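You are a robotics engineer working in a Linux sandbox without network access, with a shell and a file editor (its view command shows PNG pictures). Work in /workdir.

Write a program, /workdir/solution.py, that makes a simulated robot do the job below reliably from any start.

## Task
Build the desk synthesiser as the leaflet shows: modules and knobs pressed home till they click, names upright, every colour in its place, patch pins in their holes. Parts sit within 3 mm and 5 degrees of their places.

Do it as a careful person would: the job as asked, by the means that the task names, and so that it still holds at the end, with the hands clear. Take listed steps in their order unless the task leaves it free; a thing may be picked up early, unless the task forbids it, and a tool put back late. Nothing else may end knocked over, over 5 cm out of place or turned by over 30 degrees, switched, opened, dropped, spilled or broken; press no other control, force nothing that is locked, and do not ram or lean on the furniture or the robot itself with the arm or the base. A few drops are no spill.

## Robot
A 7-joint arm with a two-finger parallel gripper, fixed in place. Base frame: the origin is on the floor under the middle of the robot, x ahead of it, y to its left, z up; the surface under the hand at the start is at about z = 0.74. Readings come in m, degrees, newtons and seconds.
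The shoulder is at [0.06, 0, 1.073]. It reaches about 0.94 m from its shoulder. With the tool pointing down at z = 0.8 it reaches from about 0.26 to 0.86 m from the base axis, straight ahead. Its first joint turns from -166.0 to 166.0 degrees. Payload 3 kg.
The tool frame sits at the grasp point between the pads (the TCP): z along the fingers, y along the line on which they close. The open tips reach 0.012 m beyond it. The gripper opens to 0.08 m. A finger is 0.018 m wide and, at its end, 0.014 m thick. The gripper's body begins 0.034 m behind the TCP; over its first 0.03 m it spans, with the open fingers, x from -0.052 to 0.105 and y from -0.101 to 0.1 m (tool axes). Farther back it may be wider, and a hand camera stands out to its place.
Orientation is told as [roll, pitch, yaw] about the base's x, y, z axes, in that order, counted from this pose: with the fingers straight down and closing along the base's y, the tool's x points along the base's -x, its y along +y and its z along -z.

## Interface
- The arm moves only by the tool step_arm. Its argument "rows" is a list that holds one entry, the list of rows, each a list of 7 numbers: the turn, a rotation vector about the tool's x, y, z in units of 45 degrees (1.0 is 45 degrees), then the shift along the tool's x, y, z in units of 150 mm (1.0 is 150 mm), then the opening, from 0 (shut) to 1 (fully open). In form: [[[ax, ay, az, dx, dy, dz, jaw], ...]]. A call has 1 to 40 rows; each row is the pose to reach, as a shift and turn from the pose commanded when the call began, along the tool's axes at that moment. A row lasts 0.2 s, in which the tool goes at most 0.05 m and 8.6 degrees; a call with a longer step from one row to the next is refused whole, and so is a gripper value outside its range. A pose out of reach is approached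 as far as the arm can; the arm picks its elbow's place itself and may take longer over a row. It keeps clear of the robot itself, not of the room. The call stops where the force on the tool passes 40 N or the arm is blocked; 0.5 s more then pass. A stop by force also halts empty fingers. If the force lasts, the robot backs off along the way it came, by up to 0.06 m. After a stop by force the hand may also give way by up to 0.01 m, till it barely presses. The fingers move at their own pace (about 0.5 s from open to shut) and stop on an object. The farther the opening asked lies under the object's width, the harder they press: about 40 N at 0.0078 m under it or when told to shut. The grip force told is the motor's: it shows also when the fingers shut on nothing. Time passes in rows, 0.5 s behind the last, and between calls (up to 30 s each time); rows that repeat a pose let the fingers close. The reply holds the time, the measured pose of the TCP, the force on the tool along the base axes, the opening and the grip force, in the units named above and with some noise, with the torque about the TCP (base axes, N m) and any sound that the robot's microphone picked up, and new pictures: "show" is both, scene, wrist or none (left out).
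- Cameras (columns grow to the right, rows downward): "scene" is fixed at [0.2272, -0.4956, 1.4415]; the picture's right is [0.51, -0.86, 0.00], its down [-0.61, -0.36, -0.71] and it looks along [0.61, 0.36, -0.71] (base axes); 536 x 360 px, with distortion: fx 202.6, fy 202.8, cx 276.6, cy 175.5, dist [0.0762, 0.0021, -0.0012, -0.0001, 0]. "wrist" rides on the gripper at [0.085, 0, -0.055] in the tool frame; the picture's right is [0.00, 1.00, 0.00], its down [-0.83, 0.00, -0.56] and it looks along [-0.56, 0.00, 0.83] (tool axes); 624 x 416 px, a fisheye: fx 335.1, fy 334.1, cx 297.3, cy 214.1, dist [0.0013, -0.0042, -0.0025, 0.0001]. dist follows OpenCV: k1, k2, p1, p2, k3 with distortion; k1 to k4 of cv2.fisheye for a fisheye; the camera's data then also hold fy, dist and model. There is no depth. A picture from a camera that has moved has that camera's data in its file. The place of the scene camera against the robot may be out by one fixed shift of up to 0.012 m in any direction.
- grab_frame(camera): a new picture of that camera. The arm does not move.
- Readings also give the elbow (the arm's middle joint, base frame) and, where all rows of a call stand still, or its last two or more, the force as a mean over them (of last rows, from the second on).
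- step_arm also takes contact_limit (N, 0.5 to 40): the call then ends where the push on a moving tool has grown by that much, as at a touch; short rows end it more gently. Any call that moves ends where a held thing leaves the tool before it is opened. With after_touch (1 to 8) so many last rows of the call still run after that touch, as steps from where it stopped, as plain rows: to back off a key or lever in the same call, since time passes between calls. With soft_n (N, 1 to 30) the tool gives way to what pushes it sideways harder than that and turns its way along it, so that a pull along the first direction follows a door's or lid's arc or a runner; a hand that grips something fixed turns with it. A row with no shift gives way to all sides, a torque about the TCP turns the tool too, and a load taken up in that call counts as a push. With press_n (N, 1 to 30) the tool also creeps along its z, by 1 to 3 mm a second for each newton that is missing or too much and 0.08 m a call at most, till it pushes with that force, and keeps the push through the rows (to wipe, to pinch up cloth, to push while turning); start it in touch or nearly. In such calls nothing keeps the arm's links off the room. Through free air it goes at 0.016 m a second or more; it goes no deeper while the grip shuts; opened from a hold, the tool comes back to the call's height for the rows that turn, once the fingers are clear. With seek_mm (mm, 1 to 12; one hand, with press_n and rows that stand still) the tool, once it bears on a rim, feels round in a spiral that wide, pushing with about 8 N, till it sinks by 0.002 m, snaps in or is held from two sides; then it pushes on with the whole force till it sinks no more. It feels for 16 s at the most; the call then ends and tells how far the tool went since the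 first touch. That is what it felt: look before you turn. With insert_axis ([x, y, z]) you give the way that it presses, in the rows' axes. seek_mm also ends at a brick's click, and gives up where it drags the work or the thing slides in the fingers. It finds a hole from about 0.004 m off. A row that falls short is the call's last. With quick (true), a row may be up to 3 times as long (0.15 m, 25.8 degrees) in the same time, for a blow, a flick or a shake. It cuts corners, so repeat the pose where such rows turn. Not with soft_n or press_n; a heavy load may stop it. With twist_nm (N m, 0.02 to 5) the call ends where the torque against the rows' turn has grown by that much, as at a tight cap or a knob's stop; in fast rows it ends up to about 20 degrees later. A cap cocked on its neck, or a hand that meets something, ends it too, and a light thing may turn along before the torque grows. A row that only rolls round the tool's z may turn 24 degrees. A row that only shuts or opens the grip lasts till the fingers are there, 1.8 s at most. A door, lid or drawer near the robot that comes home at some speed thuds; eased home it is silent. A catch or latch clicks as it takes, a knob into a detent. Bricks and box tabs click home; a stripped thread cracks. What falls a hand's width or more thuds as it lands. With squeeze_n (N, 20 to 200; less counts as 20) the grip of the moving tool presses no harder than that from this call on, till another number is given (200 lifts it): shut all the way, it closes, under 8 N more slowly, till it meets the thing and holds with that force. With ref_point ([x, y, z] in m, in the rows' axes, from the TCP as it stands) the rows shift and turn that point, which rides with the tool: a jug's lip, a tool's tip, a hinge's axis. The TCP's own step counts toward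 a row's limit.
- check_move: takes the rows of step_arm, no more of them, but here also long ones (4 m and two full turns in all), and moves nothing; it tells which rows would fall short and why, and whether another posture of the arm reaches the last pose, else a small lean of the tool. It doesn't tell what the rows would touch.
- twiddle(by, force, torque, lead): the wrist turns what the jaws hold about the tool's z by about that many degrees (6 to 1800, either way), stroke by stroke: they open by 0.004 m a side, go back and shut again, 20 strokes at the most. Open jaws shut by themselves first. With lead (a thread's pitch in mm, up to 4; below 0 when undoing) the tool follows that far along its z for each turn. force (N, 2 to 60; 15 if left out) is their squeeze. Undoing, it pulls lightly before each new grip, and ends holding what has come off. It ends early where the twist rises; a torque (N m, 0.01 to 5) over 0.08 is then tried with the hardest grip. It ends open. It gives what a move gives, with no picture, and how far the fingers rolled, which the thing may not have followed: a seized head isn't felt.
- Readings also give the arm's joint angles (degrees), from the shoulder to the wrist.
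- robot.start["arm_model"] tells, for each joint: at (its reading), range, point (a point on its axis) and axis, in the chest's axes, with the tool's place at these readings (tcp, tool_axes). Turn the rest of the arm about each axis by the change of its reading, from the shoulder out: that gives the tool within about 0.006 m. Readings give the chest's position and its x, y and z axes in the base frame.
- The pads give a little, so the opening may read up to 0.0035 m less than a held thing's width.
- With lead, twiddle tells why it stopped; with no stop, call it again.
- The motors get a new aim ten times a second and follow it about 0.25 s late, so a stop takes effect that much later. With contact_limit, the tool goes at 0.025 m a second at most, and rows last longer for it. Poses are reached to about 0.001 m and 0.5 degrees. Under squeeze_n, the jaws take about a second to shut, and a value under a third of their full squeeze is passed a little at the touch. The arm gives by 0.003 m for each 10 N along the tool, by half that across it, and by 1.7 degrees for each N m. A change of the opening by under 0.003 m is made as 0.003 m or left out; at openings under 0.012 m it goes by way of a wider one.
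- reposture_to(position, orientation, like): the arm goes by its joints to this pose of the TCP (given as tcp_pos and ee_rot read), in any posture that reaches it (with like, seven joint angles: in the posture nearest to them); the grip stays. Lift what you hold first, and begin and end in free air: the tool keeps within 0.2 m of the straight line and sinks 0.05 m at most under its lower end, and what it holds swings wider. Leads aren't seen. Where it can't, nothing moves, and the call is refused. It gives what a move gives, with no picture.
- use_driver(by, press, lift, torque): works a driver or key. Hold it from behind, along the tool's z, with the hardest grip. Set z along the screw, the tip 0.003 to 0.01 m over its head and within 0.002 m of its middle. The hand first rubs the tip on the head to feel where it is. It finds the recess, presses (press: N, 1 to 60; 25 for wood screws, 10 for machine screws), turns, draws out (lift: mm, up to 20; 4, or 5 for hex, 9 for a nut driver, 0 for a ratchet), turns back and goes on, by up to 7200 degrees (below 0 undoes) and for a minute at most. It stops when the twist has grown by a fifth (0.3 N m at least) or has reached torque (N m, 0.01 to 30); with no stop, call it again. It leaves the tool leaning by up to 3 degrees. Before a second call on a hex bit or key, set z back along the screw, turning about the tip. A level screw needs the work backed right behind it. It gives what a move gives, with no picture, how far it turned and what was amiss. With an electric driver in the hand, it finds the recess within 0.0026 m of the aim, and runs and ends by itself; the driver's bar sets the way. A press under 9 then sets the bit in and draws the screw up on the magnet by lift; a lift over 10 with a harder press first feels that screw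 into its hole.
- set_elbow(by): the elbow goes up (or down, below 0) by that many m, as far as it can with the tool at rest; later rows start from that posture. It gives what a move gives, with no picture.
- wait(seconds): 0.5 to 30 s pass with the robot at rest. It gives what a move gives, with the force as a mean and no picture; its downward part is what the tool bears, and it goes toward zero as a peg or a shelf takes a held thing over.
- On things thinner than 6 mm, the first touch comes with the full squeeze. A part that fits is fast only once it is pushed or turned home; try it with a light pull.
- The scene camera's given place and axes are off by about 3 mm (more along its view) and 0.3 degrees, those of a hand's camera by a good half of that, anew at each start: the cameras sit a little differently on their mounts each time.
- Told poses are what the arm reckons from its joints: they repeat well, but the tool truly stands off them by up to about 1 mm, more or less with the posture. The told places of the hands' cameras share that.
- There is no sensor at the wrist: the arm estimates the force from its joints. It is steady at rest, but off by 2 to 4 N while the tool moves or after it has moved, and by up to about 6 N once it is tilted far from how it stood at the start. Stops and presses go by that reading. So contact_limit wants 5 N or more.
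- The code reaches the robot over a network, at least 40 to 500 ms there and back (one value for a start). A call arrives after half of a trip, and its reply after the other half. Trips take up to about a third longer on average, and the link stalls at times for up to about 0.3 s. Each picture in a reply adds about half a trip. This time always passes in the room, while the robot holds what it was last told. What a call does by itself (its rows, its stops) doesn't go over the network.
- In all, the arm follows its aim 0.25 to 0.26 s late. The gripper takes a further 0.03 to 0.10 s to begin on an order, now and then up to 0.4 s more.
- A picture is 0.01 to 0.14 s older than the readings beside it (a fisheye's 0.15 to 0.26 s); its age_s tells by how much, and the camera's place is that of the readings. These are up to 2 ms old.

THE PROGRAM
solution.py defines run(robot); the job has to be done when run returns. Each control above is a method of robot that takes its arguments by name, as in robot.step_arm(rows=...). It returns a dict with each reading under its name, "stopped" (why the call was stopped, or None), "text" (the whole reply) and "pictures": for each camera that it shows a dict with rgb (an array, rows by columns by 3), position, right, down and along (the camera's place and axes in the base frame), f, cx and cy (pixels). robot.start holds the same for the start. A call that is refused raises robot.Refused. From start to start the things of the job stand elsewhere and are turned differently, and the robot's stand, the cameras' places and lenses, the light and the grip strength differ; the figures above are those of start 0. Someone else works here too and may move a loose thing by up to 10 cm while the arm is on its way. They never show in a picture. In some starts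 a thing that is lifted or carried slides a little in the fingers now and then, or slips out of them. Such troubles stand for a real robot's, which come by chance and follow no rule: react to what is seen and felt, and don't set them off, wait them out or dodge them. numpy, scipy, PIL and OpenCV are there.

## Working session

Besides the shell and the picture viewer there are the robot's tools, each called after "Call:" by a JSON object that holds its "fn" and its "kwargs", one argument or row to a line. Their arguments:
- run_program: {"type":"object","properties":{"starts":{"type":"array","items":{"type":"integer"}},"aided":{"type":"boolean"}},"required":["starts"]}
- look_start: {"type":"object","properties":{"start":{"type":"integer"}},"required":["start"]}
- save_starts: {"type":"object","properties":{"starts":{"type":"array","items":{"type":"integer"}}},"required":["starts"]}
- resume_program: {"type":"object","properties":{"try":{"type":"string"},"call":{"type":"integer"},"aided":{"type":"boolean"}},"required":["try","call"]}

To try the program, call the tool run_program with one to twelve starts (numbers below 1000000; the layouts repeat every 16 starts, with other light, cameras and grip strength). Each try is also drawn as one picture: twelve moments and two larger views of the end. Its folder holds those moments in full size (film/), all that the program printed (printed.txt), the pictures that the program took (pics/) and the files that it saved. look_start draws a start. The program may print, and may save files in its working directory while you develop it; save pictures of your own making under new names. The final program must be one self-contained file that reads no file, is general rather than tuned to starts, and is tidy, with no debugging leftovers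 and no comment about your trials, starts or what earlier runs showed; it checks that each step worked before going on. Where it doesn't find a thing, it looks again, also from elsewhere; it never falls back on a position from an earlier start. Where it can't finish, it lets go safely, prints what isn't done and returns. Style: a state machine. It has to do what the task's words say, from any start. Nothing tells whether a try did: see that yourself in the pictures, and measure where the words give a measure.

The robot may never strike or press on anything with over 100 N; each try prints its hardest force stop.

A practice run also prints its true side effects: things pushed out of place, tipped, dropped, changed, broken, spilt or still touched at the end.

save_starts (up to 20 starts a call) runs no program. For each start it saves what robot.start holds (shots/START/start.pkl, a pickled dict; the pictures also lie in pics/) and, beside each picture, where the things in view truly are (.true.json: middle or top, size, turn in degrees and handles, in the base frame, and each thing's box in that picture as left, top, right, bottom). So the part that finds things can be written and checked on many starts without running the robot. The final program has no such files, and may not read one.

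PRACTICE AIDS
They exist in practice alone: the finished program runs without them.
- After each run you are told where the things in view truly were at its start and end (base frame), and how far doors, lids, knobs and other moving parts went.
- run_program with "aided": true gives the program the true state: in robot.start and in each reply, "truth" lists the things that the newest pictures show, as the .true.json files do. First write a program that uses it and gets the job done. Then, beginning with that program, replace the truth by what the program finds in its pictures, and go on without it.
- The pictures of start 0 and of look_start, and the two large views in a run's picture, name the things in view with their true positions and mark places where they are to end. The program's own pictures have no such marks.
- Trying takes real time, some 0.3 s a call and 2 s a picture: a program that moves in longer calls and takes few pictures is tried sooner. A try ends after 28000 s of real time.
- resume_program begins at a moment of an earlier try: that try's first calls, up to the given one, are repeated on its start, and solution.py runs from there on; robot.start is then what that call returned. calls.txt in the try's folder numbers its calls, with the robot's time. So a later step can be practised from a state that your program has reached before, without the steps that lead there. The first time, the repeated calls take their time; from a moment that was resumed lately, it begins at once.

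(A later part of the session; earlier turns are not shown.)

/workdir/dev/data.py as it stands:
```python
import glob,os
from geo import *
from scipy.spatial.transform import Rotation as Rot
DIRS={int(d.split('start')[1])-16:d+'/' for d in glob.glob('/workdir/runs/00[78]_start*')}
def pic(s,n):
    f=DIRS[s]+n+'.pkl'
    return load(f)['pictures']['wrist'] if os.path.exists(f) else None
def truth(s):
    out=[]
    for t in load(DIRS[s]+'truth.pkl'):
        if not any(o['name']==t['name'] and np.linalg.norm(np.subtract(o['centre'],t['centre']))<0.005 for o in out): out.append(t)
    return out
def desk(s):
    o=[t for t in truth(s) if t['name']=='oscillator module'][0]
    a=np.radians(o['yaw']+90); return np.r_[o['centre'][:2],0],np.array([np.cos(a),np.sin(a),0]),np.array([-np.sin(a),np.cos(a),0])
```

```bash
cd /workdir && cat src/50_job* dev/tail.py dev/rp.py dev/build.sh
```

```text
# ----------------------------------------------------------------------------------- the job

MOST_TRIES = 10
ENTRY = {'module': 0.027, 'knob': 0.010, 'pin': 0.013}
CLICK_FORCE = 28.0


def leaflet():
    """The seats in the order in which the leaflet fills them."""
    modules = [Seat(f'{name} module', 'module', colour, x, 0.0) for (name, colour, _), x in zip(MODULES, BAYS)]
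    knobs = [Seat(f'{place} knob of the {module.name}', 'knob', colour, module.x, y, module)
             for module, (_, _, colours) in zip(modules, MODULES)
             for place, colour, y in zip(('upper', 'lower'), colours, SHAFTS)]
    pins = [Seat(f'{colour} pin in {hole}', 'pin', colour, *HOLES[4 * 'ABCD'.index(hole[0]) + int(hole[1]) - 1])
            for colour, hole in PINS]
    return modules + knobs + pins


class Job:
    """The state machine: each state does one step, checks it and returns the next state."""

    def __init__(self, robot):
        self.arm, self.room = Arm(robot), Room()
        self.kinematics = self.arm.kinematics
        self.pilot = Pilot(self.arm, self.room)
        self.eyes = Eyes(self.pilot)
        self.seats = leaflet()
        self.views = []
        self.seat = self.part = self.grasp = self.home = None
        self.searches = self.reviews = self.hindrances = 0

    def run(self):
        state = self.find_case
        while state:
            try:
                state = state()
            except Slipped:
                state = self.after_slip
            except Hindered:
                state = self.back_off

    @property
    def open_seats(self):
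        return [seat for seat in self.seats if seat not in self.room.fitted]

    @property
    def wanted_modules(self):
        return [seat.colour for seat in self.open_seats if seat.kind == 'module']

    def overview(self, azimuth, outward):
        """A picture from high over this bearing, with the camera's side toward the robot or away."""
        target = np.append(self.kinematics.shoulder[:2], DESK) + (0.55 if outward else 0.68) * heading(azimuth)
        yaw, tilt = (azimuth + 180.0, 40.0) if outward else (azimuth, 15.0)
        return self.eyes.picture_from(Pose(sighting(target, yaw, tilt, 0.5), yaw, tilt))

    # Getting to know the room.

    def find_case(self):
        """Looks round till the case is in sight, then charts the desk about it."""
        for azimuth in (25, -10, 60, 95, -45, 130, -80):
            self.views.append(self.overview(azimuth, outward=False))
            score, case = search(self.views[-1:], lambda step: draw_case(step, 0), PATCH_PANEL)[0]
            if score > 0.62:
                break
        else:
            score, case = search(self.views, lambda step: draw_case(step, 0), PATCH_PANEL)[0]
        middle = self.kinematics.azimuth(case.at())
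        self.views += [self.overview(middle + turn, outward=False) for turn in (-70, -35, 0, 35)]
        self.views += [self.overview(middle + turn, outward=True) for turn in (52, 17, -17, -52)]
        self.room.case = search(self.views, lambda step: draw_case(step, 0), PATCH_PANEL)[0][1]
        self.room.chart(self.views)
        return self.calibrate

    def calibrate(self):
        """Measures the case, and the camera's mount with it, on the patch holes from four sides."""
        eyes, room = self.eyes, self.room
        if not (eyes.look_at_case() or eyes.look_at_case((-0.05, 0.05))):
            return self.finish
        middle, views = room.case.at(*HOLES.mean(0)), []
        for turn, tilt, distance in ((170, 10, 0.2), (70, 10, 0.2), (0, 20, 0.26), (-70, 0, 0.18))[::-1]:
            yaws = self.kinematics.azimuth(middle) + turn + np.array([0, -20, 20, -40, 40])
            views += eyes.look(middle, distance, yaws=yaws, tilt=tilt)
        for play in (0.007, 0.002):
            room.case = fit_case(views, room.case, play, eyes.mount) or room.case
        eyes.white = panel_colour(eyes.adjust(views), room.case)
        self.views = eyes.adjust(self.views + views)
        eyes.look_at_case()
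        return self.find_parts

    def find_parts(self):
        """Finds the modules, the tray, and the knobs and pins on and round it."""
        eyes, room = self.eyes, self.room
        eyes.find_modules(self.views, self.wanted_modules)
        trays = []
        for score, tray in search(self.views, draw_tray, BOARD)[:5]:
            quality, tray = fit_tray(nearest(self.views, tray.at(), 4) or self.views, replace(tray, z=RIM), 0.006)
            trays.append((score + 2 * quality - room.case.covers(tray.at(), CASE_HALF + 0.06), tray))
        tray = max(trays, key=lambda item: item[0])[1]
        close = [view for y in (-0.12, 0.0, 0.12) for view in eyes.look(tray.at(0.0, y), 0.29, (-0.07, 0.07))]
        room.tray = fit_tray(close, tray, 0.003)[1]
        self.views += close
        room.chart(self.views)
        eyes.find_small_parts(close, room.tray, 0.27)
        return self.choose

    def search_again(self):
        """Looks over the desk for a missing part, from other places each time."""
        self.searches += 1
        eyes, room = self.eyes, self.room
        yaws = 75.0 * self.searches + np.arange(0.0, 360.0, 30.0)
        toward_tray = unit(room.tray.at(z=DESK) - room.case.at(z=DESK))
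        row = room.case.at(z=DESK) + np.outer((-0.2, -0.35, 0.0, -0.5, 0.2), toward_tray)
        tray = [room.tray.at(x, y) for x, y in ((0, 0), (0, 0.15), (0, -0.15), (-0.14, 0.08), (-0.14, -0.08))]
        for point in [*row, *tray] if self.seat.kind == 'module' else [*tray, *row[::-1]]:
            self.scan(point + 0.03 * heading(130.0 * self.searches), 0.27, 0.17, yaws)
            if any(part.failures < 3 for part in self.candidates()):
                return self.choose
        self.seat.tries += 3
        return self.choose

    def scan(self, point, distance, reach, yaws=None):
        """Takes a stereo pair of this place and renews what is known of the parts there."""
        views = self.eyes.look(point, distance, (-distance / 4, distance / 4), yaws)
        if self.seat.kind == 'module':
            self.eyes.find_modules(views, [self.seat.colour], Frame(*point, 0.0), reach + 0.06)
        else:
            self.eyes.find_small_parts(views, Frame(*point, 0.0), reach)
        return views

    # One part after the other.

    def candidates(self):
        return [part for part in self.room.loose if (part.kind, part.colour) == (self.seat.kind, self.seat.colour)]

    def choose(self):
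        """Takes up the leaflet's next seat and the most promising part for it."""
        ready = [seat for seat in self.open_seats if seat.tries < MOST_TRIES and seat.base not in self.open_seats]
        if not ready:
            return self.review
        self.seat = ready[0]
        parts = [part for part in self.candidates() if part.failures < 5]
        if not parts:
            return self.search_again
        self.part = max(parts, key=lambda part: part.quality - 0.15 * part.failures)
        return self.inspect

    def inspect(self):
        """Looks closely at the chosen part, which may have been moved since it was last seen."""
        self.seat.tries += 1
        known = self.part
        yaws = 100.0 * known.failures + np.arange(0.0, 360.0, 30.0) if known.failures else None
        views = self.scan(known.centre, 0.22, 0.06, yaws)
        same = [part for part in self.candidates() if part is not known
                and np.linalg.norm(part.centre - known.centre) < 0.04]
        if not same:
            self.room.loose = [part for part in self.room.loose if part is not known]
            if known.kind != 'module':
                self.eyes.find_small_parts(views, known.frame, 0.16)
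            return self.choose
        self.part = min(same, key=lambda part: np.linalg.norm(part.centre - known.centre))
        if self.part.kind == 'knob':
            self.eyes.find_bore(self.part, views)
        return self.plan if self.part.way_known else self.give_up_part

    def give_up_part(self):
        self.part.failures += 1
        return self.choose

    def plan(self):
        """Chooses a grasp that leads to the seat, or else to a place where the part lies better."""
        part, planner = self.part, Planner(self.kinematics, self.room, self.part)
        lying = part.kind != 'module' and not part.standing
        grasps = planner.grasps(part)
        if lying and (not grasps or grasps[0].value < 1.2):
            grasps += [grasp for skew in (-12, 12, -24, 24) for grasp in planner.grasps(part, skew)]
            grasps.sort(key=lambda grasp: -grasp.value)
        homes = [self.seat.part(self.room.case)]
        if part.kind == 'pin' and lying:
            homes += self.room.block_homes(part)
        for least in (1.3, -np.inf):
            good = [grasp for grasp in grasps if grasp.value > least]
            for self.home in homes:
                self.grasp = planner.direct(good, self.home)
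                if self.grasp:
                    return self.grip
            self.home, self.grasp = None, planner.indirect(good, part) if part.kind != 'module' else None
            if self.grasp:
                return self.grip
            if lying and part.failures < 3 and not any(grasp.value > 0.8 for grasp in grasps) and planner.rolling(part):
                return self.roll
        return self.give_up_part

    def roll(self):
        """Rolls a hemmed-in part into the open under the shut fingertips."""
        pose, shift = Planner(self.kinematics, self.room, self.part).rolling(self.part)
        self.arm.opening = 0.0
        self.pilot.travel(pose.moved(0.012 * UP))
        self.arm.go(pose.moved(-0.001 * UP), step=0.002, contact_limit=6.0)
        self.arm.ease()
        self.arm.go(self.arm.pose.moved(shift), step=0.003)
        self.arm.rise(0.03)
        self.part.centre = self.part.centre + shift / 2
        return self.inspect

    def grip(self):
        """Closes on the part and lifts it, if the fingers get down and find its width."""
        arm, grasp = self.arm, self.grasp
        arm.opening = grasp.opening
        self.pilot.travel(grasp.pose.moved(0.02 * UP))
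        if arm.feel_to(grasp.pose) < 0.002:
            arm.shut()
            if abs(arm.width + 0.001 - grasp.width) < 0.001 + 0.07 * grasp.width:
                self.room.loose.remove(self.part)
                arm.held_width = arm.width
                arm.rise(0.018)
                return self.insert if self.home else self.set_down
            arm.open_to(grasp.opening)
        arm.rise(0.03)
        self.part.failures += 1
        return self.inspect

    def carry_to(self, pose):
        self.pilot.travel(pose, (self.part.bulk() - self.grasp.pose.place) @ self.grasp.pose.axes)

    def release(self):
        self.arm.open_to(self.grasp.width + 0.007)
        self.arm.rise(0.035)

    def insert(self):
        """Brings the held part into its bay, shaft or hole, and presses what has to click."""
        arm, kind = self.arm, self.part.kind
        fitting = Planner(self.kinematics, self.room).fitting(self.grasp, self.home)
        if not fitting:
            return self.set_down
        pose, clicks = fitting[0], arm.clicks
        self.carry_to(pose.moved((ENTRY[kind] + 0.007) * UP))
        if arm.feel_to(pose.moved(0.0015 * UP)) > 0.004:
            arm.ease()
            arm.press(10.0, rows=3, seek_mm=5)
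        if arm.place[2] - pose.place[2] > ENTRY[kind] - 0.004:
            arm.rise(0.015)
            self.part.failures += 1
            return self.set_down
        if kind != 'pin' and arm.clicks == clicks:
            arm.press(CLICK_FORCE)
        self.release()
        if not self.room.case.covers(self.home.centre, CASE_HALF):
            return self.left_at(self.home)
        return self.check if kind == 'pin' or arm.clicks > clicks else self.press_home

    def press_home(self):
        """Presses a part that has not clicked with the shut fingertips."""
        arm, home = self.arm, self.home
        top = home.centre + (TAB_HEIGHT if home.kind == 'module' else LENGTH[home.kind] / 2) * UP
        pose = replace(arm.pose, place=top - lowest_edges(arm.axes[None])[0])
        arm.shut()
        arm.go(pose.moved(0.014 * UP))
        arm.feel_to(pose)
        arm.press(30.0, rows=10)
        arm.rise(0.03)
        return self.check

    def check(self):
        """Looks whether the part is in its place, and where the case now stands."""
        views = self.eyes.look_at_case() or self.eyes.look_at_case((-0.05, 0.05))
        if views and self.eyes.in_place(views, self.seat.part(self.room.case)):
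            self.room.fitted.append(self.seat)
        else:
            self.scan(self.home.centre, 0.22, 0.12)
        return self.choose

    def set_down(self):
        """Puts the held part down: a module where it came from, a knob or pin to suit the next grasp."""
        resting = None
        if self.part.kind != 'module':
            resting = Planner(self.kinematics, self.room).resting(self.grasp, self.part)
        pose, part = resting[:2] if resting else (self.grasp.pose, self.part)
        self.carry_to(pose.moved(0.012 * UP))
        self.arm.feel_to(pose)
        self.arm.ease()
        self.release()
        if self.home:
            self.eyes.look_at_case()
        return self.left_at(part)

    def left_at(self, part):
        self.part = replace(part, failures=self.part.failures if self.home else 0)
        self.room.loose.append(self.part)
        return self.inspect if self.seat.tries < MOST_TRIES else self.choose

    # Mishaps, and the end.

    def after_slip(self):
        """Looks for the part that has left the fingers."""
        under = np.append(self.arm.place[:2], DESK)
        self.arm.rise(0.04)
        self.arm.rest(8)
        self.scan(under, 0.27, 0.17)
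        return self.choose

    def back_off(self):
        """Frees the hand after a move that failed, puts down what it holds and tries anew."""
        self.hindrances += 1
        if self.hindrances > 12:
            return self.finish
        self.arm.rise(0.04)
        if self.arm.held_width:
            return self.set_down
        if self.seat is None:
            return self.find_case
        self.seat.tries += 1
        return self.give_up_part if self.part else self.choose

    def review(self):
        """Looks over the finished work once more, and goes back to what is not in its place."""
        self.reviews += 1
        views = self.eyes.look_at_case((-0.05, 0.05))
        amiss = [seat for seat in self.room.fitted if views and not self.eyes.in_place(views, seat.part(self.room.case))]
        self.room.fitted = [seat for seat in self.room.fitted if seat not in amiss]
        return self.choose if amiss and self.reviews < 3 else self.finish

    def finish(self):
        """Leaves the hand open and clear of the desk, and tells what is not done."""
        for seat in self.open_seats:
            print(f'Not done: the {seat.name}.')
        try:
            if self.arm.held_width:
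                self.arm.feel_to(self.arm.pose.at_height(DESK + 0.012))
            self.arm.open_to(self.arm.width + 0.01)
            self.arm.go(self.arm.pose.at_height(max(self.arm.place[2], DESK + 0.25)))
        except (Slipped, Hindered):
            print('The hand could not be drawn back.')


def run(robot):
    Job(robot).run()


# ---- dev tail ----
import pickle, time, traceback, functools
np.set_printoptions(suppress=True, precision=4, linewidth=200)
LOG, NOTES = [], []
QUIET = ('clock', 'tcp_pos', 'ee_rot', 'wrist_force', 'moment', 'grip_width', 'finger_force', 'joint angles', 'elbow', 'chest position', 'chest axes', 'mean force', "joints allow a turn about the tool's z of")
def strip(r):
    r = dict(r); r['pictures'] = {k: {a: b for a, b in v.items() if a != 'rgb'} for k, v in r.get('pictures', {}).items()}; return r
class Proxy:
    def __init__(s, robot):
        s.r, s.start, s.Refused, s.calls = robot, robot.start, robot.Refused, [('start', {}, strip(robot.start))]
    def __getattr__(s, name):
        def call(**kw):
            try: r = getattr(s.r, name)(**kw)
            except s.Refused as e:
                s.calls.append((name, kw, str(e))); LOG.append(f'    #{len(s.calls)-1} REFUSED {e}'); raise
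            s.calls.append((name, kw, strip(r)))
            extra = [l for l in r['text'].split('\n') if l.split(':')[0] not in QUIET and 'picture' not in l[:12]]
            o = ' '.join(f'{k}={v}' for k, v in kw.items() if k in ('contact_limit', 'press_n', 'seek_mm')) + (' PIC' if r.get('pictures') else '')
            LOG.append(f"    #{len(s.calls)-1} {name[:4]} n{len(kw.get('rows',[[]])[0])} {o} t{r['clock']:.0f} {r['tcp_pos']} F{r['wrist_force']} w{r['grip_width']} {r['stopped'] or ''} {' | '.join(extra)[:260]}")
            return r
        return call
def pp(p): return p and f'{p.colour} {p.kind} {p.centre.round(4)} ax{p.axis.round(2)} q{p.quality:.2f} f{p.failures}'
def traced(name, fn):
    @functools.wraps(fn)
    def g(self, *a, **k):
        LOG.append(f'{name} [{self.seat and self.seat.name} try {self.seat and self.seat.tries}]'); t0 = time.process_time()
        if name in ('after_slip', 'back_off', 'search_again', 'press_home', 'give_up_part', 'roll'): NOTES.append(f'{name}@{len(self.arm.robot.calls)}')
        try: r = fn(self, *a, **k)
        except (Slipped, Hindered) as e: LOG.append(f'  !! {e!r}'); raise
        if name in ('inspect', 'choose'): LOG.append(f'  part {pp(self.part)}')
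        if name == 'inspect' and r.__name__ == 'choose': NOTES.append(f'gone@{len(self.arm.robot.calls)}')
        if name == 'grip' and r.__name__ == 'inspect': NOTES.append(f'missed@{len(self.arm.robot.calls)}')
        if name == 'insert' and r.__name__ == 'set_down': NOTES.append(f'noentry@{len(self.arm.robot.calls)}')
        if name == 'check' and self.seat not in self.room.fitted: NOTES.append(f'unseen@{len(self.arm.robot.calls)}')
        if name == 'plan' and self.grasp: g_ = self.grasp; LOG.append(f'  grasp {g_.pose.place.round(4)} yaw {g_.pose.yaw:.0f} tilt {g_.pose.tilt} open {g_.opening:.3f} c{g_.centre.round(4)} lean {g_.lean:.0f} v{g_.value:.2f} -> {self.home and self.home.centre}')
        if name in ('calibrate', 'check'): LOG.append(f'  case {self.room.case.row} mount {self.eyes.mount}')
        if name in ('find_parts', 'search_again', 'after_slip'): LOG.append(f'  tray {self.room.tray.row}'); LOG.extend('  loose ' + pp(p) for p in sorted(self.room.loose, key=lambda p: (p.kind, p.colour)))
        if time.process_time() - t0 > 4: LOG.append(f'  cpu {time.process_time() - t0:.0f}')
        return r
    return g
for _n in 'find_case calibrate find_parts search_again choose inspect give_up_part plan roll grip insert press_home check set_down after_slip back_off review finish'.split():
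    if hasattr(Job, _n): setattr(Job, _n, traced(_n, getattr(Job, _n)))
def run(robot):
    px = Proxy(robot); job = Job(px); t0 = time.time()
    try: job.run()
    except Exception: LOG.append(traceback.format_exc()); print(traceback.format_exc()[-700:])
    open('log.txt', 'w').write('\n'.join(LOG) + '\n'); pickle.dump(px.calls, open('calls.pkl', 'wb'))
    pickle.dump(dict(mount=job.eyes.mount, white=job.eyes.white, desk=job.room.desk, furniture=job.room.furniture, case=job.room.case and job.room.case.row, tray=job.room.tray and job.room.tray.row), open('state.pkl', 'wb'))
    print('fitted', len(job.room.fitted), 'calls', len(px.calls), 'real', round(time.time() - t0), *NOTES[:25])
"""Offline access to a debug run: R=Run('016_start35'); R.view(n), R.room()."""
from ds import *
import glob, json
class Run:
    def __init__(s, name):
        s.d = glob.glob(f'/workdir/runs/*{name}')[-1] + '/'; s.calls = pickle.load(open(s.d + 'calls.pkl', 'rb')); s.st = pickle.load(open(s.d + 'state.pkl', 'rb'))
        s.pics = [i for i, c in enumerate(s.calls) if i and not isinstance(c[2], str) and c[2].get('pictures')]
        s.files = dict(zip(s.pics, sorted(glob.glob(s.d + 'pics/*_wrist.png'), key=lambda f: int(os.path.basename(f).split('_')[0]))[1:]))
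        s.K = Kinematics(s.calls[0][2])
    def reply(s, n):
        r = dict(s.calls[n][2]); r['pictures'] = {k: dict(v) for k, v in r['pictures'].items()}
        if n in s.files: r['pictures']['wrist']['rgb'] = cv2.imread(s.files[n])[..., ::-1].copy()
        return r
    def view(s, n):
        r = s.reply(n); v = View(r['pictures']['wrist'], r['grip_width']); v.correct(s.st['mount']); v.name = n
        if s.st['white'] is not None: v.balance(s.st['white'])
        return v
    def views(s, a, b): return [s.view(n) for n in s.pics if a <= n <= b]
    def room(s):
        r = Room(); r.desk, r.furniture = s.st['desk'], s.st['furniture']; r.case = Frame(*s.st['case']); r.tray = s.st['tray'] is not None and Frame(*s.st['tray']) or None; return r
    def eyes(s):
        e = Eyes.__new__(Eyes); e.room = s.room(); e.kinematics = s.K; return e
def roommap(room, txt=''):
    z = cv2.dilate(Relief(room).heights, np.ones((3, 3)))[::4, ::4]
    col = cv2.applyColorMap(np.clip((z - 0.70) / 0.3 * 255, 0, 255).astype(np.uint8), cv2.COLORMAP_JET)[..., ::-1].copy()
    h, w = room.desk.shape; col = col[:h, :w]; col[(room.desk == 0) & (z[:h, :w] < .741)] = 0
    im = np.transpose(col, (1, 0, 2))[::-1, ::-1].astype(np.uint8).copy()[20:300, 40:440]; cv2.putText(im, txt, (2, 14), 0, .5, (255, 255, 255)); return im
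#!/bin/sh
# build.sh: dev/sol.py only; build.sh dbg: solution.py with the debug tail; build.sh final: plain solution.py
cd /workdir && cat src/*.py > dev/sol.py
[ "$1" = dbg ] && cat dev/sol.py dev/tail.py > solution.py
[ "$1" = final ] && cp dev/sol.py solution.py
python3 -m py_compile dev/sol.py
```

```bash
cd /workdir && ls runs/016_start35 && grep -v '^    #' runs/016_start35/log.txt | head -90 && cat dev/ds.py
```

```text
calls.pkl
calls.txt
film
film.png
log.txt
pics
printed.txt
solution.py
state.pkl
find_case [None try None]
  cpu 6
calibrate [None try None]
  case [  0.5051   0.364    0.78   133.5848] mount [ 0.0017 -0.0008  0.     -0.0014 -0.0012  0.0001]
find_parts [None try None]
  tray [  0.6729   0.1264   0.749  314.9428]
  loose black knob [0.6071 0.0386 0.7545] ax[-0. -0. -1.] q0.72 f0
  loose black knob [0.8433 0.1744 0.7485] ax[-0. -0. -1.] q0.64 f0
  loose cream knob [0.7413 0.093  0.7545] ax[-0. -0. -1.] q0.64 f0
  loose cream knob [ 0.6214 -0.0011  0.7545] ax[-0. -0. -1.] q0.62 f0
  loose cream knob [0.6128 0.1343 0.7545] ax[-0. -0. -1.] q0.59 f0
  loose red knob [0.673  0.138  0.7545] ax[-0. -0. -1.] q0.81 f0
  loose red knob [0.8144 0.1087 0.7485] ax[-0. -0. -1.] q0.77 f0
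  loose red knob [ 0.7685 -0.0344  0.7435] ax[0.67 0.72 0.16] q0.46 f0
  loose black module [0.3344 0.5723 0.7731] ax[0.71 0.71 0.  ] q0.73 f0
  loose blue module [0.228  0.467  0.7724] ax[0.71 0.71 0.  ] q0.81 f0
  loose green module [0.16   0.5465 0.7727] ax[-0.99  0.13  0.  ] q0.79 f0
  loose green pin [0.7863 0.169  0.771 ] ax[-0. -0. -1.] q0.74 f0
  loose green pin [0.8242 0.2455 0.746 ] ax[-0.04  1.    0.  ] q0.74 f0
  loose green pin [0.617  0.2491 0.7871] ax[-0.63 -0.77  0.12] q0.46 f0
  loose red pin [0.7884 0.0788 0.746 ] ax[-0.34 -0.94  0.  ] q0.76 f0
  loose red pin [0.7618 0.2541 0.7463] ax[-0.84 -0.55  0.03] q0.68 f0
  loose yellow pin [0.707  0.0667 0.752 ] ax[ 0.88  0.47 -0.  ] q0.72 f0
  loose yellow pin [0.748  0.3004 0.7465] ax[-0.55  0.83 -0.05] q0.71 f0
  cpu 20
choose [None try None]
  part None
search_again [oscillator module try 0]
  tray [  0.6729   0.1264   0.749  314.9428]
  loose black knob [0.6071 0.0386 0.7545] ax[-0. -0. -1.] q0.72 f0
  loose black knob [0.8433 0.1744 0.7485] ax[-0. -0. -1.] q0.64 f0
  loose cream knob [0.7413 0.093  0.7545] ax[-0. -0. -1.] q0.64 f0
  loose cream knob [ 0.6214 -0.0011  0.7545] ax[-0. -0. -1.] q0.62 f0
  loose cream knob [0.6128 0.1343 0.7545] ax[-0. -0. -1.] q0.59 f0
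  loose red knob [0.673  0.138  0.7545] ax[-0. -0. -1.] q0.81 f0
  loose red knob [0.8144 0.1087 0.7485] ax[-0. -0. -1.] q0.77 f0
  loose red knob [ 0.7685 -0.0344  0.7435] ax[0.67 0.72 0.16] q0.46 f0
  loose black module [0.3344 0.5723 0.7731] ax[0.71 0.71 0.  ] q0.73 f0
  loose blue module [0.228  0.467  0.7724] ax[0.71 0.71 0.  ] q0.81 f0
  loose green module [0.16   0.5465 0.7727] ax[-0.99  0.13  0.  ] q0.79 f0
  loose silver module [0.2813 0.6251 0.7733] ax[0.71 0.71 0.  ] q0.77 f0
  loose green pin [0.7863 0.169  0.771 ] ax[-0. -0. -1.] q0.74 f0
  loose green pin [0.8242 0.2455 0.746 ] ax[-0.04  1.    0.  ] q0.74 f0
  loose green pin [0.617  0.2491 0.7871] ax[-0.63 -0.77  0.12] q0.46 f0
  loose red pin [0.7884 0.0788 0.746 ] ax[-0.34 -0.94  0.  ] q0.76 f0
  loose red pin [0.7618 0.2541 0.7463] ax[-0.84 -0.55  0.03] q0.68 f0
  loose yellow pin [0.707  0.0667 0.752 ] ax[ 0.88  0.47 -0.  ] q0.72 f0
  loose yellow pin [0.748  0.3004 0.7465] ax[-0.55  0.83 -0.05] q0.71 f0
choose [oscillator module try 0]
  part silver module [0.2813 0.6251 0.7733] ax[0.71 0.71 0.  ] q0.77 f0
inspect [oscillator module try 0]
  part silver module [0.2814 0.6252 0.7738] ax[0.71 0.71 0.  ] q0.80 f0
plan [oscillator module try 1]
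give_up_part [oscillator module try 1]
choose [oscillator module try 1]
  part silver module [0.2814 0.6252 0.7738] ax[0.71 0.71 0.  ] q0.80 f1
inspect [oscillator module try 1]
  part silver module [0.2815 0.6252 0.7739] ax[0.71 0.71 0.  ] q0.80 f1
plan [oscillator module try 2]
give_up_part [oscillator module try 2]
choose [oscillator module try 2]
  part silver module [0.2815 0.6252 0.7739] ax[0.71 0.71 0.  ] q0.80 f2
inspect [oscillator module try 2]
  part silver module [0.2811 0.6255 0.7731] ax[0.71 0.71 0.  ] q0.79 f2
plan [oscillator module try 3]
give_up_part [oscillator module try 3]
choose [oscillator module try 3]
  part silver module [0.3842 0.7363 0.772 ] ax[-0.74  0.67  0.  ] q0.50 f0
inspect [oscillator module try 3]
  part silver module [0.3842 0.7363 0.772 ] ax[-0.74  0.67  0.  ] q0.50 f0
choose [oscillator module try 4]
  part silver module [0.3842 0.7363 0.772 ] ax[-0.74  0.67  0.  ] q0.50 f0
search_again [oscillator module try 4]
  tray [  0.6729   0.1264   0.749  314.9428]
  loose black knob [0.6071 0.0386 0.7545] ax[-0. -0. -1.] q0.72 f0
  loose black knob [0.8433 0.1744 0.7485] ax[-0. -0. -1.] q0.64 f0
  loose cream knob [0.7413 0.093  0.7545] ax[-0. -0. -1.] q0.64 f0
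  loose cream knob [ 0.6214 -0.0011  0.7545] ax[-0. -0. -1.] q0.62 f0
  loose cream knob [0.6128 0.1343 0.7545] ax[-0. -0. -1.] q0.59 f0
  loose red knob [0.673  0.138  0.7545] ax[-0. -0. -1.] q0.81 f0
  loose red knob [0.8144 0.1087 0.7485] ax[-0. -0. -1.] q0.77 f0
  loose red knob [ 0.7685 -0.0344  0.7435] ax[0.67 0.72 0.16] q0.46 f0
  loose black module [0.3344 0.5723 0.7731] ax[0.71 0.71 0.  ] q0.73 f0
  loose blue module [0.228  0.467  0.7724] ax[0.71 0.71 0.  ] q0.81 f0
  loose green module [0.16   0.5465 0.7727] ax[-0.99  0.13  0.  ] q0.79 f0
  loose silver module [0.2817 0.6254 0.7737] ax[0.71 0.71 0.  ] q0.80 f0
  loose green pin [0.7863 0.169  0.771 ] ax[-0. -0. -1.] q0.74 f0
  loose green pin [0.8242 0.2455 0.746 ] ax[-0.04  1.    0.  ] q0.74 f0
  loose green pin [0.617  0.2491 0.7871] ax[-0.63 -0.77  0.12] q0.46 f0
  loose red pin [0.7884 0.0788 0.746 ] ax[-0.34 -0.94  0.  ] q0.76 f0
import data, pickle, os, time, sys
from sol import *
from geo import save
np.set_printoptions(suppress=True, precision=4, linewidth=200)
def view(s, n, mount=None):
    f = data.DIRS[s] + n + '.pkl'
    if not os.path.exists(f): return None
    r = data.load(f); v = View(r['pictures']['wrist'], r['grip_width']); v.name = n
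    if mount is not None: v.correct(mount)
    return v
def views(s, pre, mount=None):
    return [v for v in (view(s, f'{p}{i}', mount) for p in pre.split() for i in range(6)) if v is not None]
truth = data.truth
CAL = pickle.load(open('/workdir/dev/cal.pkl', 'rb')) if os.path.exists('/workdir/dev/cal.pkl') else {}
_W={}
def wviews(s, pre):
    m,row=CAL[s]
    if s not in _W: _W[s]=panel_colour(views(s,'cal',m),Frame(*row))
    V=views(s,pre,m)
    for v in V: v.balance(_W[s])
    return V
TRAY = pickle.load(open('/workdir/dev/tray2.pkl', 'rb'))
def draw_part(v, im, p, k=1, o=(0, 0), col=(255, 0, 255)):
    pts, _ = cylinder_edges(v, p.centre[None], p.axis[None], RADIUS[p.kind], LENGTH[p.kind])
    for u in (v.project(pts[0]) - o + .5) * k - .5: cv2.circle(im, tuple(np.round(u).astype(int).tolist()), 1, col, -1)
    if p.kind == 'pin':
        u = (v.project(p.centre + p.axis * 0.023) - o + .5) * k - .5; cv2.circle(im, tuple(np.round(u).astype(int).tolist()), 2, (0, 255, 255), -1)
def chip(v, p, txt='', half=24, k=2, draw=True):
    u = np.round(v.project(p.centre)).astype(int); o = u - half
    im = np.pad(v.rgb, ((half, half), (half, half), (0, 0)))[u[1]:u[1] + 2 * half, u[0]:u[0] + 2 * half]
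    if im.shape[:2] != (2 * half, 2 * half): im = np.zeros((2 * half, 2 * half, 3))
    im = cv2.resize(im.astype(np.uint8), None, fx=k, fy=k, interpolation=cv2.INTER_CUBIC)
    if draw: draw_part(v, im, p, k, o)
    cv2.putText(im, txt, (1, 10), 0, .36, (0, 0, 255)); return im
def sheet(ims, n=15, f='/workdir/v/a.png'):
    ims = list(ims)
    while len(ims) % n: ims.append(ims[0] * 0)
    save(f, np.vstack([np.hstack(ims[i:i + n]) for i in range(0, len(ims), n)]))
```

```bash
cd /workdir && sed -n 1,110p runs/016_start35/log.txt | cut -c1-200
```

```text
find_case [None try None]
    #1 step n11  PIC t3 [0.5886, 0.2467, 1.1372] F[-0.4, 0.9, 0.6] w0.08  
    #2 step n21  PIC t8 [0.5585, -0.301, 1.1382] F[0.4, 0.7, 1.2] w0.08  
    #3 repo n0  t10 [0.5595, -0.301, 1.1375] F[-0.4, 0.4, -0.2] w0.08  
    #4 step n16  PIC t14 [0.6413, 0.0406, 1.1349] F[0.0, 0.0, -0.3] w0.08  
    #5 step n16  PIC t18 [0.514, 0.3671, 1.137] F[-0.8, -0.2, -0.3] w0.08  
    #6 repo n0  t20 [0.5138, 0.3671, 1.1369] F[-0.2, 1.0, -0.7] w0.08  
    #7 step n16  PIC t23 [0.2214, 0.5605, 1.1379] F[-0.4, 0.4, 0.3] w0.08  
    #8 repo n0  t25 [0.221, 0.5604, 1.1369] F[-0.7, 0.3, 0.4] w0.08  
    #9 step n32  PIC t32 [0.0529, 0.47, 1.14] F[2.3, 0.7, 2.5] w0.08  
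    #10 repo n0  t33 [0.0526, 0.4697, 1.1407] F[1.6, 0.8, 2.9] w0.08  
    #11 step n14  PIC t37 [0.3228, 0.389, 1.1403] F[0.7, 0.9, 0.8] w0.08  
    #12 step n13  PIC t40 [0.496, 0.1759, 1.1399] F[0.1, 1.0, 1.3] w0.08  
    #13 step n14  PIC t44 [0.5175, -0.1061, 1.1392] F[-2.1, 2.1, 0.1] w0.08  
    #14 repo n0  t45 [0.5174, -0.1059, 1.1406] F[-1.2, 1.6, 1.7] w0.08  
  cpu 6
calibrate [None try None]
    #15 step n20  PIC t54 [0.4754, 0.3657, 0.9398] F[1.0, -1.0, 0.9] w0.08  
    #16 step n38  PIC t63 [0.4132, 0.4646, 0.874] F[0.4, 0.1, 0.8] w0.08  
    #17 repo n0  t65 [0.4132, 0.4651, 0.8739] F[0.4, -0.9, -0.8] w0.08  
    #18 step n15  PIC t68 [0.4268, 0.4577, 0.9512] F[-0.9, 0.9, -1.5] w0.08  
    #19 step n15  PIC t72 [0.4325, 0.4521, 0.8935] F[-1.4, 0.8, 0.6] w0.08  
    #20 repo n0  t73 [0.4327, 0.4534, 0.8938] F[-1.6, 0.5, -1.0] w0.08  
    #21 step n19  PIC t78 [0.4344, 0.4645, 0.8934] F[0.6, 0.0, 1.2] w0.08  
    #22 step n9  PIC t81 [0.477, 0.365, 0.9404] F[0.5, 1.5, 0.8] w0.08  
    #23 repo n0  t82 [0.4769, 0.3653, 0.9405] F[0.2, 0.5, 1.6] w0.08  
  case [  0.5051   0.364    0.78   133.5848] mount [ 0.0017 -0.0008  0.     -0.0014 -0.0012  0.0001]
find_parts [None try None]
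    #24 step n14  PIC t98 [0.593, 0.113, 0.9479] F[-1.6, 1.1, 0.9] w0.08  
    #25 step n9  PIC t100 [0.5536, -0.0201, 0.9489] F[-0.1, 2.4, 1.2] w0.08  
    #26 repo n0  t102 [0.5541, -0.0205, 0.949] F[-0.9, 0.8, 0.6] w0.08  
    #27 step n13  PIC t106 [0.7123, 0.1874, 0.9488] F[-1.8, 0.3, -0.7] w0.08  
    #28 repo n0  t107 [0.7132, 0.1863, 0.9494] F[-1.6, 1.3, -1.4] w0.08  
    #29 step n9  PIC t110 [0.6127, 0.0892, 0.9488] F[-0.8, 1.0, 0.0] w0.08  
    #30 step n13  PIC t113 [0.7992, 0.2704, 0.9482] F[-1.6, 1.2, 0.9] w0.08  
    #31 step n10  PIC t116 [0.6972, 0.1737, 0.9493] F[-1.7, 1.4, -0.2] w0.08  
  tray [  0.6729   0.1264   0.749  314.9428]
  loose black knob [0.6071 0.0386 0.7545] ax[-0. -0. -1.] q0.72 f0
  loose black knob [0.8433 0.1744 0.7485] ax[-0. -0. -1.] q0.64 f0
  loose cream knob [0.7413 0.093  0.7545] ax[-0. -0. -1.] q0.64 f0
  loose cream knob [ 0.6214 -0.0011  0.7545] ax[-0. -0. -1.] q0.62 f0
  loose cream knob [0.6128 0.1343 0.7545] ax[-0. -0. -1.] q0.59 f0
  loose red knob [0.673  0.138  0.7545] ax[-0. -0. -1.] q0.81 f0
  loose red knob [0.8144 0.1087 0.7485] ax[-0. -0. -1.] q0.77 f0
  loose red knob [ 0.7685 -0.0344  0.7435] ax[0.67 0.72 0.16] q0.46 f0
  loose black module [0.3344 0.5723 0.7731] ax[0.71 0.71 0.  ] q0.73 f0
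  loose blue module [0.228  0.467  0.7724] ax[0.71 0.71 0.  ] q0.81 f0
  loose green module [0.16   0.5465 0.7727] ax[-0.99  0.13  0.  ] q0.79 f0
  loose green pin [0.7863 0.169  0.771 ] ax[-0. -0. -1.] q0.74 f0
  loose green pin [0.8242 0.2455 0.746 ] ax[-0.04  1.    0.  ] q0.74 f0
  loose green pin [0.617  0.2491 0.7871] ax[-0.63 -0.77  0.12] q0.46 f0
  loose red pin [0.7884 0.0788 0.746 ] ax[-0.34 -0.94  0.  ] q0.76 f0
  loose red pin [0.7618 0.2541 0.7463] ax[-0.84 -0.55  0.03] q0.68 f0
  loose yellow pin [0.707  0.0667 0.752 ] ax[ 0.88  0.47 -0.  ] q0.72 f0
  loose yellow pin [0.748  0.3004 0.7465] ax[-0.55  0.83 -0.05] q0.71 f0
  cpu 20
choose [None try None]
  part None
search_again [oscillator module try 0]
    #32 step n19  PIC t128 [0.4394, 0.5486, 0.9218] F[-0.5, 1.1, 0.1] w0.08  
    #33 step n9  PIC t130 [0.3092, 0.5839, 0.9202] F[-0.9, 1.7, -0.3] w0.08  
  tray [  0.6729   0.1264   0.749  314.9428]
  loose black knob [0.6071 0.0386 0.7545] ax[-0. -0. -1.] q0.72 f0
  loose black knob [0.8433 0.1744 0.7485] ax[-0. -0. -1.] q0.64 f0
  loose cream knob [0.7413 0.093  0.7545] ax[-0. -0. -1.] q0.64 f0
  loose cream knob [ 0.6214 -0.0011  0.7545] ax[-0. -0. -1.] q0.62 f0
  loose cream knob [0.6128 0.1343 0.7545] ax[-0. -0. -1.] q0.59 f0
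  loose red knob [0.673  0.138  0.7545] ax[-0. -0. -1.] q0.81 f0
  loose red knob [0.8144 0.1087 0.7485] ax[-0. -0. -1.] q0.77 f0
  loose red knob [ 0.7685 -0.0344  0.7435] ax[0.67 0.72 0.16] q0.46 f0
  loose black module [0.3344 0.5723 0.7731] ax[0.71 0.71 0.  ] q0.73 f0
  loose blue module [0.228  0.467  0.7724] ax[0.71 0.71 0.  ] q0.81 f0
  loose green module [0.16   0.5465 0.7727] ax[-0.99  0.13  0.  ] q0.79 f0
  loose silver module [0.2813 0.6251 0.7733] ax[0.71 0.71 0.  ] q0.77 f0
  loose green pin [0.7863 0.169  0.771 ] ax[-0. -0. -1.] q0.74 f0
  loose green pin [0.8242 0.2455 0.746 ] ax[-0.04  1.    0.  ] q0.74 f0
  loose green pin [0.617  0.2491 0.7871] ax[-0.63 -0.77  0.12] q0.46 f0
  loose red pin [0.7884 0.0788 0.746 ] ax[-0.34 -0.94  0.  ] q0.76 f0
  loose red pin [0.7618 0.2541 0.7463] ax[-0.84 -0.55  0.03] q0.68 f0
  loose yellow pin [0.707  0.0667 0.752 ] ax[ 0.88  0.47 -0.  ] q0.72 f0
  loose yellow pin [0.748  0.3004 0.7465] ax[-0.55  0.83 -0.05] q0.71 f0
choose [oscillator module try 0]
  part silver module [0.2813 0.6251 0.7733] ax[0.71 0.71 0.  ] q0.77 f0
inspect [oscillator module try 0]
    #34 step n14  PIC t134 [0.3046, 0.6807, 0.9035] F[-1.0, 0.0, -0.2] w0.08  
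    #35 step n9  PIC t137 [0.2259, 0.6026, 0.9036] F[-0.8, 1.2, 0.7] w0.08  
  part silver module [0.2814 0.6252 0.7738] ax[0.71 0.71 0.  ] q0.80 f0
plan [oscillator module try 1]
give_up_part [oscillator module try 1]
choose [oscillator module try 1]
  part silver module [0.2814 0.6252 0.7738] ax[0.71 0.71 0.  ] q0.80 f1
inspect [oscillator module try 1]
    #36 step n9  PIC t140 [0.3087, 0.6778, 0.9045] F[-1.9, 0.2, 0.4] w0.08  
    #37 step n9  PIC t143 [0.2242, 0.6078, 0.9044] F[-1.9, 1.6, -0.6] w0.08  
  part silver module [0.2815 0.6252 0.7739] ax[0.71 0.71 0.  ] q0.80 f1
plan [oscillator module try 2]
give_up_part [oscillator module try 2]
choose [oscillator module try 2]
  part silver module [0.2815 0.6252 0.7739] ax[0.71 0.71 0.  ] q0.80 f2
inspect [oscillator module try 2]
    #38 step n15  PIC t147 [0.2405, 0.6689, 0.9049] F[0.0, -0.4, 0.6] w0.08  
    #39 repo n0  t149 [0.2409, 0.6689, 0.9044] F[-0.7, 1.1, -0.4] w0.08  
    #40 step n9  PIC t151 [0.278, 0.5657, 0.9039] F[-0.4, 1.0, 1.3] w0.08  
  part silver module [0.2811 0.6255 0.7731] ax[0.71 0.71 0.  ] q0.79 f2
plan [oscillator module try 3]
give_up_part [oscillator module try 3]
choose [oscillator module try 3]
  part silver module [0.3842 0.7363 0.772 ] ax[-0.74  0.67  0.  ] q0.50 f0
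inspect [oscillator module try 3]
    #41 step n12  PIC t155 [0.3444, 0.7802, 0.9032] F[-0.6, -0.8, 1.6] w0.08  
```

```bash
cd /workdir && grep -n 'filter module try 0' runs/016_start35/log.txt | head -3; awk '/choose \[oscillator module try 1[0-9]\]/{f=1} f' runs/016_start35/log.txt | grep -v '^  loose' | cut -c1-230 | head -120
```

```text
248:inspect [filter module try 0]
537:inspect [upper knob of the filter module try 0]
786:inspect [lower knob of the filter module try 0]
choose [oscillator module try 10]
  part blue module [0.228  0.467  0.7724] ax[0.71 0.71 0.  ] q0.81 f0
inspect [filter module try 0]
    #75 step n13  PIC t268 [0.2517, 0.4125, 0.9032] F[0.8, -0.2, 2.0] w0.08  
    #76 step n9  PIC t271 [0.2506, 0.5217, 0.9028] F[-0.1, -0.9, 1.0] w0.08  
  part blue module [0.2274 0.4664 0.7743] ax[0.71 0.71 0.  ] q0.85 f0
plan [filter module try 1]
  grasp [0.2274 0.4664 0.7893] yaw 225 tilt 0.0 open 0.019 c[0.    0.    0.015] lean -90 v2.57 -> [0.5709 0.2948 0.782 ]
grip [filter module try 1]
    #77 step n36  t279 [0.2273, 0.4659, 0.8098] F[-0.2, 1.2, 2.0] w0.0191  
    #78 step n5 contact_limit=8.0 t281 [0.2274, 0.4668, 0.7891] F[-0.3, 0.7, 1.5] w0.0191  
    #79 step n3  t282 [0.2273, 0.4668, 0.789] F[-0.5, 1.1, 2.0] w0.0086  
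    #80 step n2  t283 [0.2273, 0.466, 0.8071] F[-0.1, 0.3, -1.6] w0.0086  
insert [filter module try 1]
    #81 step n31  t290 [0.5713, 0.2961, 0.8322] F[-0.3, 0.2, 1.0] w0.0086  
    #82 step n7 contact_limit=8.0 t291 [0.5712, 0.2958, 0.8214] F[-1.3, 0.7, 1.7] w0.0086 stopped in row 4: the force on the tool changed by as much as was asked; the commanded pose now lies on the row's line, as far along as the 
    #83 step n3 press_n=10.0 seek_mm=5 t295 [0.5662, 0.2915, 0.8091] F[-0.5, 0.6, 2.4] w0.0086 stopped in row 3: it sank and bears again, or is held from two sides; the commanded pose is now the measured one the tool went since th
    #84 step n6 press_n=28.0 t297 [0.569, 0.2934, 0.7959] F[-0.3, 1.7, 19.5] w0.0086  heard: snap
    #85 step n1  t298 [0.569, 0.2934, 0.7959] F[4.4, 3.5, 11.7] w0.0086  
    #86 step n2  t300 [0.569, 0.2934, 0.7959] F[-0.3, 0.7, 1.7] w0.0156  
    #87 step n3  t301 [0.5659, 0.2909, 0.8251] F[0.2, 1.4, -0.7] w0.0156  
check [filter module try 1]
    #88 step n30  PIC t308 [0.4776, 0.3659, 0.9397] F[1.0, 0.2, 1.0] w0.0796  
    #89 repo n0  t310 [0.4775, 0.3654, 0.9406] F[0.7, 0.9, 1.2] w0.0796  
  case [  0.505    0.3638   0.78   133.503 ] mount [ 0.0017 -0.0008  0.     -0.0014 -0.0012  0.0001]
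choose [filter module try 1]
  part blue module [0.2274 0.4664 0.7743] ax[0.71 0.71 0.  ] q0.85 f0
search_again [envelope module try 0]
    #90 step n33  PIC t317 [0.4333, 0.4377, 0.9194] F[0.1, -0.4, 0.3] w0.0796  
    #91 repo n0  t319 [0.4335, 0.4379, 0.9202] F[-1.2, 0.3, -0.7] w0.0796  
    #92 step n9  PIC t322 [0.3991, 0.569, 0.9203] F[-0.7, 0.9, 0.5] w0.0796  
    #93 step n27  PIC t328 [0.3487, 0.6806, 0.9202] F[-2.4, 1.0, 1.4] w0.0796  
    #94 repo n0  t330 [0.3486, 0.6814, 0.921] F[-1.9, 1.7, -0.7] w0.0796  
    #95 step n9  PIC t332 [0.2537, 0.5852, 0.9196] F[-1.5, 0.7, 0.6] w0.0796  
    #96 step n21  PIC t337 [0.55, 0.2761, 0.9202] F[-1.3, 1.6, 0.0] w0.0796  
    #97 repo n0  t339 [0.5493, 0.275, 0.9204] F[0.5, 0.5, 1.0] w0.0796  
    #98 step n9  PIC t341 [0.5139, 0.4054, 0.9206] F[0.0, 0.4, 0.6] w0.0796  
    #99 step n30  PIC t348 [0.1916, 0.8037, 0.9222] F[-0.8, 0.3, 0.5] w0.0796  
    #100 repo n0  t350 [0.1924, 0.8051, 0.9206] F[-1.0, 0.9, 0.3] w0.0796  
    #101 step n9  PIC t353 [0.2275, 0.6734, 0.9198] F[-0.7, 1.4, 1.9] w0.0796  
    #102 step n30  PIC t360 [0.6638, 0.1108, 0.9206] F[-0.7, 0.7, 0.5] w0.0796  
    #103 repo n0  t362 [0.6644, 0.1116, 0.9204] F[-0.9, 0.7, -0.6] w0.0796  
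    #104 step n9  PIC t364 [0.6297, 0.2416, 0.9204] F[-0.3, 0.3, -0.5] w0.0796  
    #105 step n12  PIC t368 [0.7179, 0.0377, 0.929] F[-0.1, 1.4, 0.2] w0.0796  
    #106 step n9  PIC t370 [0.6819, 0.1681, 0.929] F[0.1, -0.3, 0.7] w0.0796  
    #107 step n21  PIC t375 [0.825, 0.2632, 0.9301] F[-2.3, 1.2, 0.5] w0.0796  
    #108 step n9  PIC t378 [0.7294, 0.1687, 0.9292] F[-1.7, 1.0, -0.1] w0.0796  
    #109 repo n0  t379 [0.7291, 0.168, 0.9294] F[-1.8, 1.9, -0.2] w0.0796  
    #110 step n22  PIC t384 [0.6114, -0.0684, 0.9295] F[-0.6, 1.3, 0.7] w0.0796  
    #111 repo n0  t386 [0.6112, -0.0688, 0.9297] F[-1.3, 1.1, -0.6] w0.0796  
    #112 step n9  PIC t388 [0.5756, 0.062, 0.9295] F[-0.6, -0.5, 0.4] w0.0796  
    #113 step n10  PIC t391 [0.6741, 0.1929, 0.9284] F[-1.0, -0.4, -0.5] w0.0796  
    #114 step n9  PIC t394 [0.6406, 0.3235, 0.9291] F[0.1, 0.3, 0.1] w0.0796  
    #115 step n13  PIC t397 [0.5618, 0.0799, 0.9304] F[-0.1, 2.4, -0.8] w0.0796  
    #116 step n9  PIC t400 [0.5255, 0.2103, 0.9289] F[0.3, 0.3, 1.5] w0.0796  
  tray [  0.6729   0.1264   0.749  314.9428]
choose [envelope module try 3]
  part blue module [0.2274 0.4664 0.7743] ax[0.71 0.71 0.  ] q0.85 f0
search_again [envelope module try 3]
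    #117 step n19  PIC t405 [0.4547, 0.6015, 0.9193] F[-1.9, 0.4, -0.4] w0.0796  
    #118 repo n0  t406 [0.4544, 0.602, 0.9204] F[-2.3, 0.8, -0.2] w0.0796  
    #119 step n9  PIC t409 [0.3374, 0.5336, 0.9192] F[-1.0, 1.8, 0.7] w0.0796  
    #120 step n13  PIC t412 [0.3017, 0.743, 0.9203] F[-0.4, -0.6, 1.1] w0.0796  
    #121 step n9  PIC t415 [0.3015, 0.6084, 0.9199] F[0.0, 2.7, 1.0] w0.0796  
    #122 step n18  PIC t419 [0.5868, 0.4066, 0.9207] F[-2.1, 1.8, 0.1] w0.0796  
    #123 step n9  PIC t422 [0.4526, 0.4075, 0.9197] F[-0.8, 0.5, 0.0] w0.0796  
    #124 step n26  PIC t428 [0.1645, 0.8171, 0.9211] F[1.5, -0.4, 2.0] w0.0796  
    #125 repo n0  t430 [0.1643, 0.8169, 0.9202] F[0.6, 1.2, 0.5] w0.0796  
    #126 step n9  PIC t432 [0.2817, 0.7498, 0.9207] F[-0.1, 0.6, 2.1] w0.0796  
    #127 step n26  PIC t438 [0.7011, 0.2428, 0.9209] F[-2.2, 0.4, 0.1] w0.0796  
    #128 repo n0  t440 [0.703, 0.2429, 0.9201] F[-1.7, 1.0, -0.4] w0.0796  
    #129 step n9  PIC t442 [0.5679, 0.2439, 0.9207] F[-0.3, 0.9, -0.2] w0.0796  
    #130 step n11  PIC t446 [0.7553, 0.1698, 0.9291] F[-2.2, 1.5, -0.2] w0.0796  
    #131 step n9  PIC t448 [0.6205, 0.1685, 0.9289] F[-1.4, 1.1, 0.3] w0.0796  
    #132 step n13  PIC t452 [0.8127, 0.3254, 0.9308] F[-2.4, 0.5, 0.3] w0.0796  
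    #133 step n9  PIC t454 [0.7462, 0.2087, 0.9293] F[-1.1, 1.8, 1.8] w0.0796  
    #134 step n14  PIC t458 [0.6498, 0.0629, 0.9286] F[-0.3, 2.1, -0.6] w0.0796  
    #135 step n9  PIC t460 [0.5144, 0.0623, 0.9295] F[-1.4, 1.6, -0.4] w0.0796  
    #136 step n15  PIC t464 [0.7132, 0.3253, 0.929] F[-1.4, 0.7, -0.8] w0.0796  
    #137 step n9  PIC t467 [0.5775, 0.3249, 0.929] F[-1.2, 0.5, 0.1] w0.0796  
    #138 step n9  PIC t470 [0.5997, 0.2123, 0.9295] F[-2.7, 1.9, 0.8] w0.0796  
    #139 step n9  PIC t472 [0.4653, 0.2123, 0.9293] F[-0.7, 1.0, 0.3] w0.0796  
  tray [  0.6729   0.1264   0.749  314.9428]
choose [envelope module try 6]
  part blue module [0.2274 0.4664 0.7743] ax[0.71 0.71 0.  ] q0.85 f0
search_again [envelope module try 6]
    #140 step n17  PIC t476 [0.3595, 0.5913, 0.9196] F[-1.3, 0.6, 0.7] w0.0796  
    #141 repo n0  t478 [0.3614, 0.5914, 0.9203] F[-1.8, 1.4, -0.8] w0.0796  
    #142 step n9  PIC t480 [0.3257, 0.4614, 0.9202] F[-1.4, 1.2, 0.5] w0.0796  
    #143 step n13  PIC t484 [0.2747, 0.7134, 0.9199] F[-0.5, -0.9, 0.7] w0.0796  
    #144 step n9  PIC t486 [0.2397, 0.5839, 0.92] F[-1.0, 1.8, 0.8] w0.0796  
    #145 step n14  PIC t490 [0.4763, 0.4284, 0.9201] F[-1.4, 0.9, 0.7] w0.0796  
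    #146 step n9  PIC t492 [0.4412, 0.2982, 0.9205] F[-1.4, 1.1, 1.1] w0.0796  
    #147 step n22  PIC t498 [0.1273, 0.8019, 0.9217] F[-0.2, -0.2, 1.4] w0.0796  
    #148 step n9  PIC t501 [0.2227, 0.7075, 0.9199] F[0.6, 0.5, 1.4] w0.0796  
    #149 step n22  PIC t506 [0.5939, 0.2667, 0.9193] F[-1.3, 1.8, -0.1] w0.0796  
    #150 step n9  PIC t508 [0.5565, 0.1345, 0.9208] F[-0.3, 1.1, 0.2] w0.0796  
    #151 step n8  PIC t511 [0.6451, 0.1907, 0.9287] F[-1.8, 0.6, 1.0] w0.0796  
    #152 step n9  PIC t513 [0.6098, 0.06, 0.9297] F[-1.2, 2.7, 0.9] w0.0796  
    #153 step n13  PIC t517 [0.7496, 0.2973, 0.9282] F[-1.2, 1.1, 1.1] w0.0796  
    #154 step n9  PIC t520 [0.7158, 0.166, 0.9296] F[-0.2, 2.2, 1.3] w0.0796  
    #155 step n40  t528 [0.4667, 0.017, 0.9299] F[2.0, 1.1, 2.2] w0.0796  
    #156 step n2  PIC t530 [0.468, 0.0173, 0.9287] F[0.9, 1.5, 2.8] w0.0796  
    #157 repo n0  t532 [0.4681, 0.016, 0.9295] F[1.7, 0.9, 1.4] w0.0796  
    #158 step n9  PIC t534 [0.5975, -0.0191, 0.9291] F[1.0, 0.5, 1.0] w0.0796  
    #159 step n40  t543 [0.6007, 0.3466, 0.9284] F[-0.9, 1.3, 1.5] w0.0796  
    #160 step n2  PIC t544 [0.6024, 0.3464, 0.9296] F[-0.8, 0.0, 1.7] w0.0796  
    #161 repo n0  t546 [0.6022, 0.3465, 0.9294] F[-0.6, 2.2, 0.0] w0.0796  
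    #162 step n9  PIC t549 [0.5667, 0.2162, 0.9286] F[-0.8, 2.3, 0.2] w0.0796  
    #163 step n37  PIC t557 [0.427, 0.1297, 0.9292] F[2.2, 0.5, 1.7] w0.0796  
    #164 repo n0  t559 [0.4268, 0.1297, 0.9292] F[1.5, 0.6, 2.4] w0.0796  
    #165 step n9  PIC t562 [0.5577, 0.1645, 0.9295] F[0.6, 1.1, 1.0] w0.0796  
  tray [  0.6729   0.1264   0.749  314.9428]
choose [envelope module try 9]
  part blue module [0.2274 0.4664 0.7743] ax[0.71 0.71 0.  ] q0.85 f0
search_again [envelope module try 9]
    #166 step n16  PIC t566 [0.3619, 0.4596, 0.92] F[2.4, -0.6, 2.1] w0.0796  
    #167 step n9  PIC t568 [0.4796, 0.5264, 0.9195] F[0.9, -0.1, 1.9] w0.0796  
    #168 step n40  t577 [0.2703, 0.644, 0.9204] F[1.3, 0.0, 1.6] w0.0796  
    #169 step n5  PIC t579 [0.2587, 0.6499, 0.9205] F[1.2, 0.3, 2.0] w0.0796  
```

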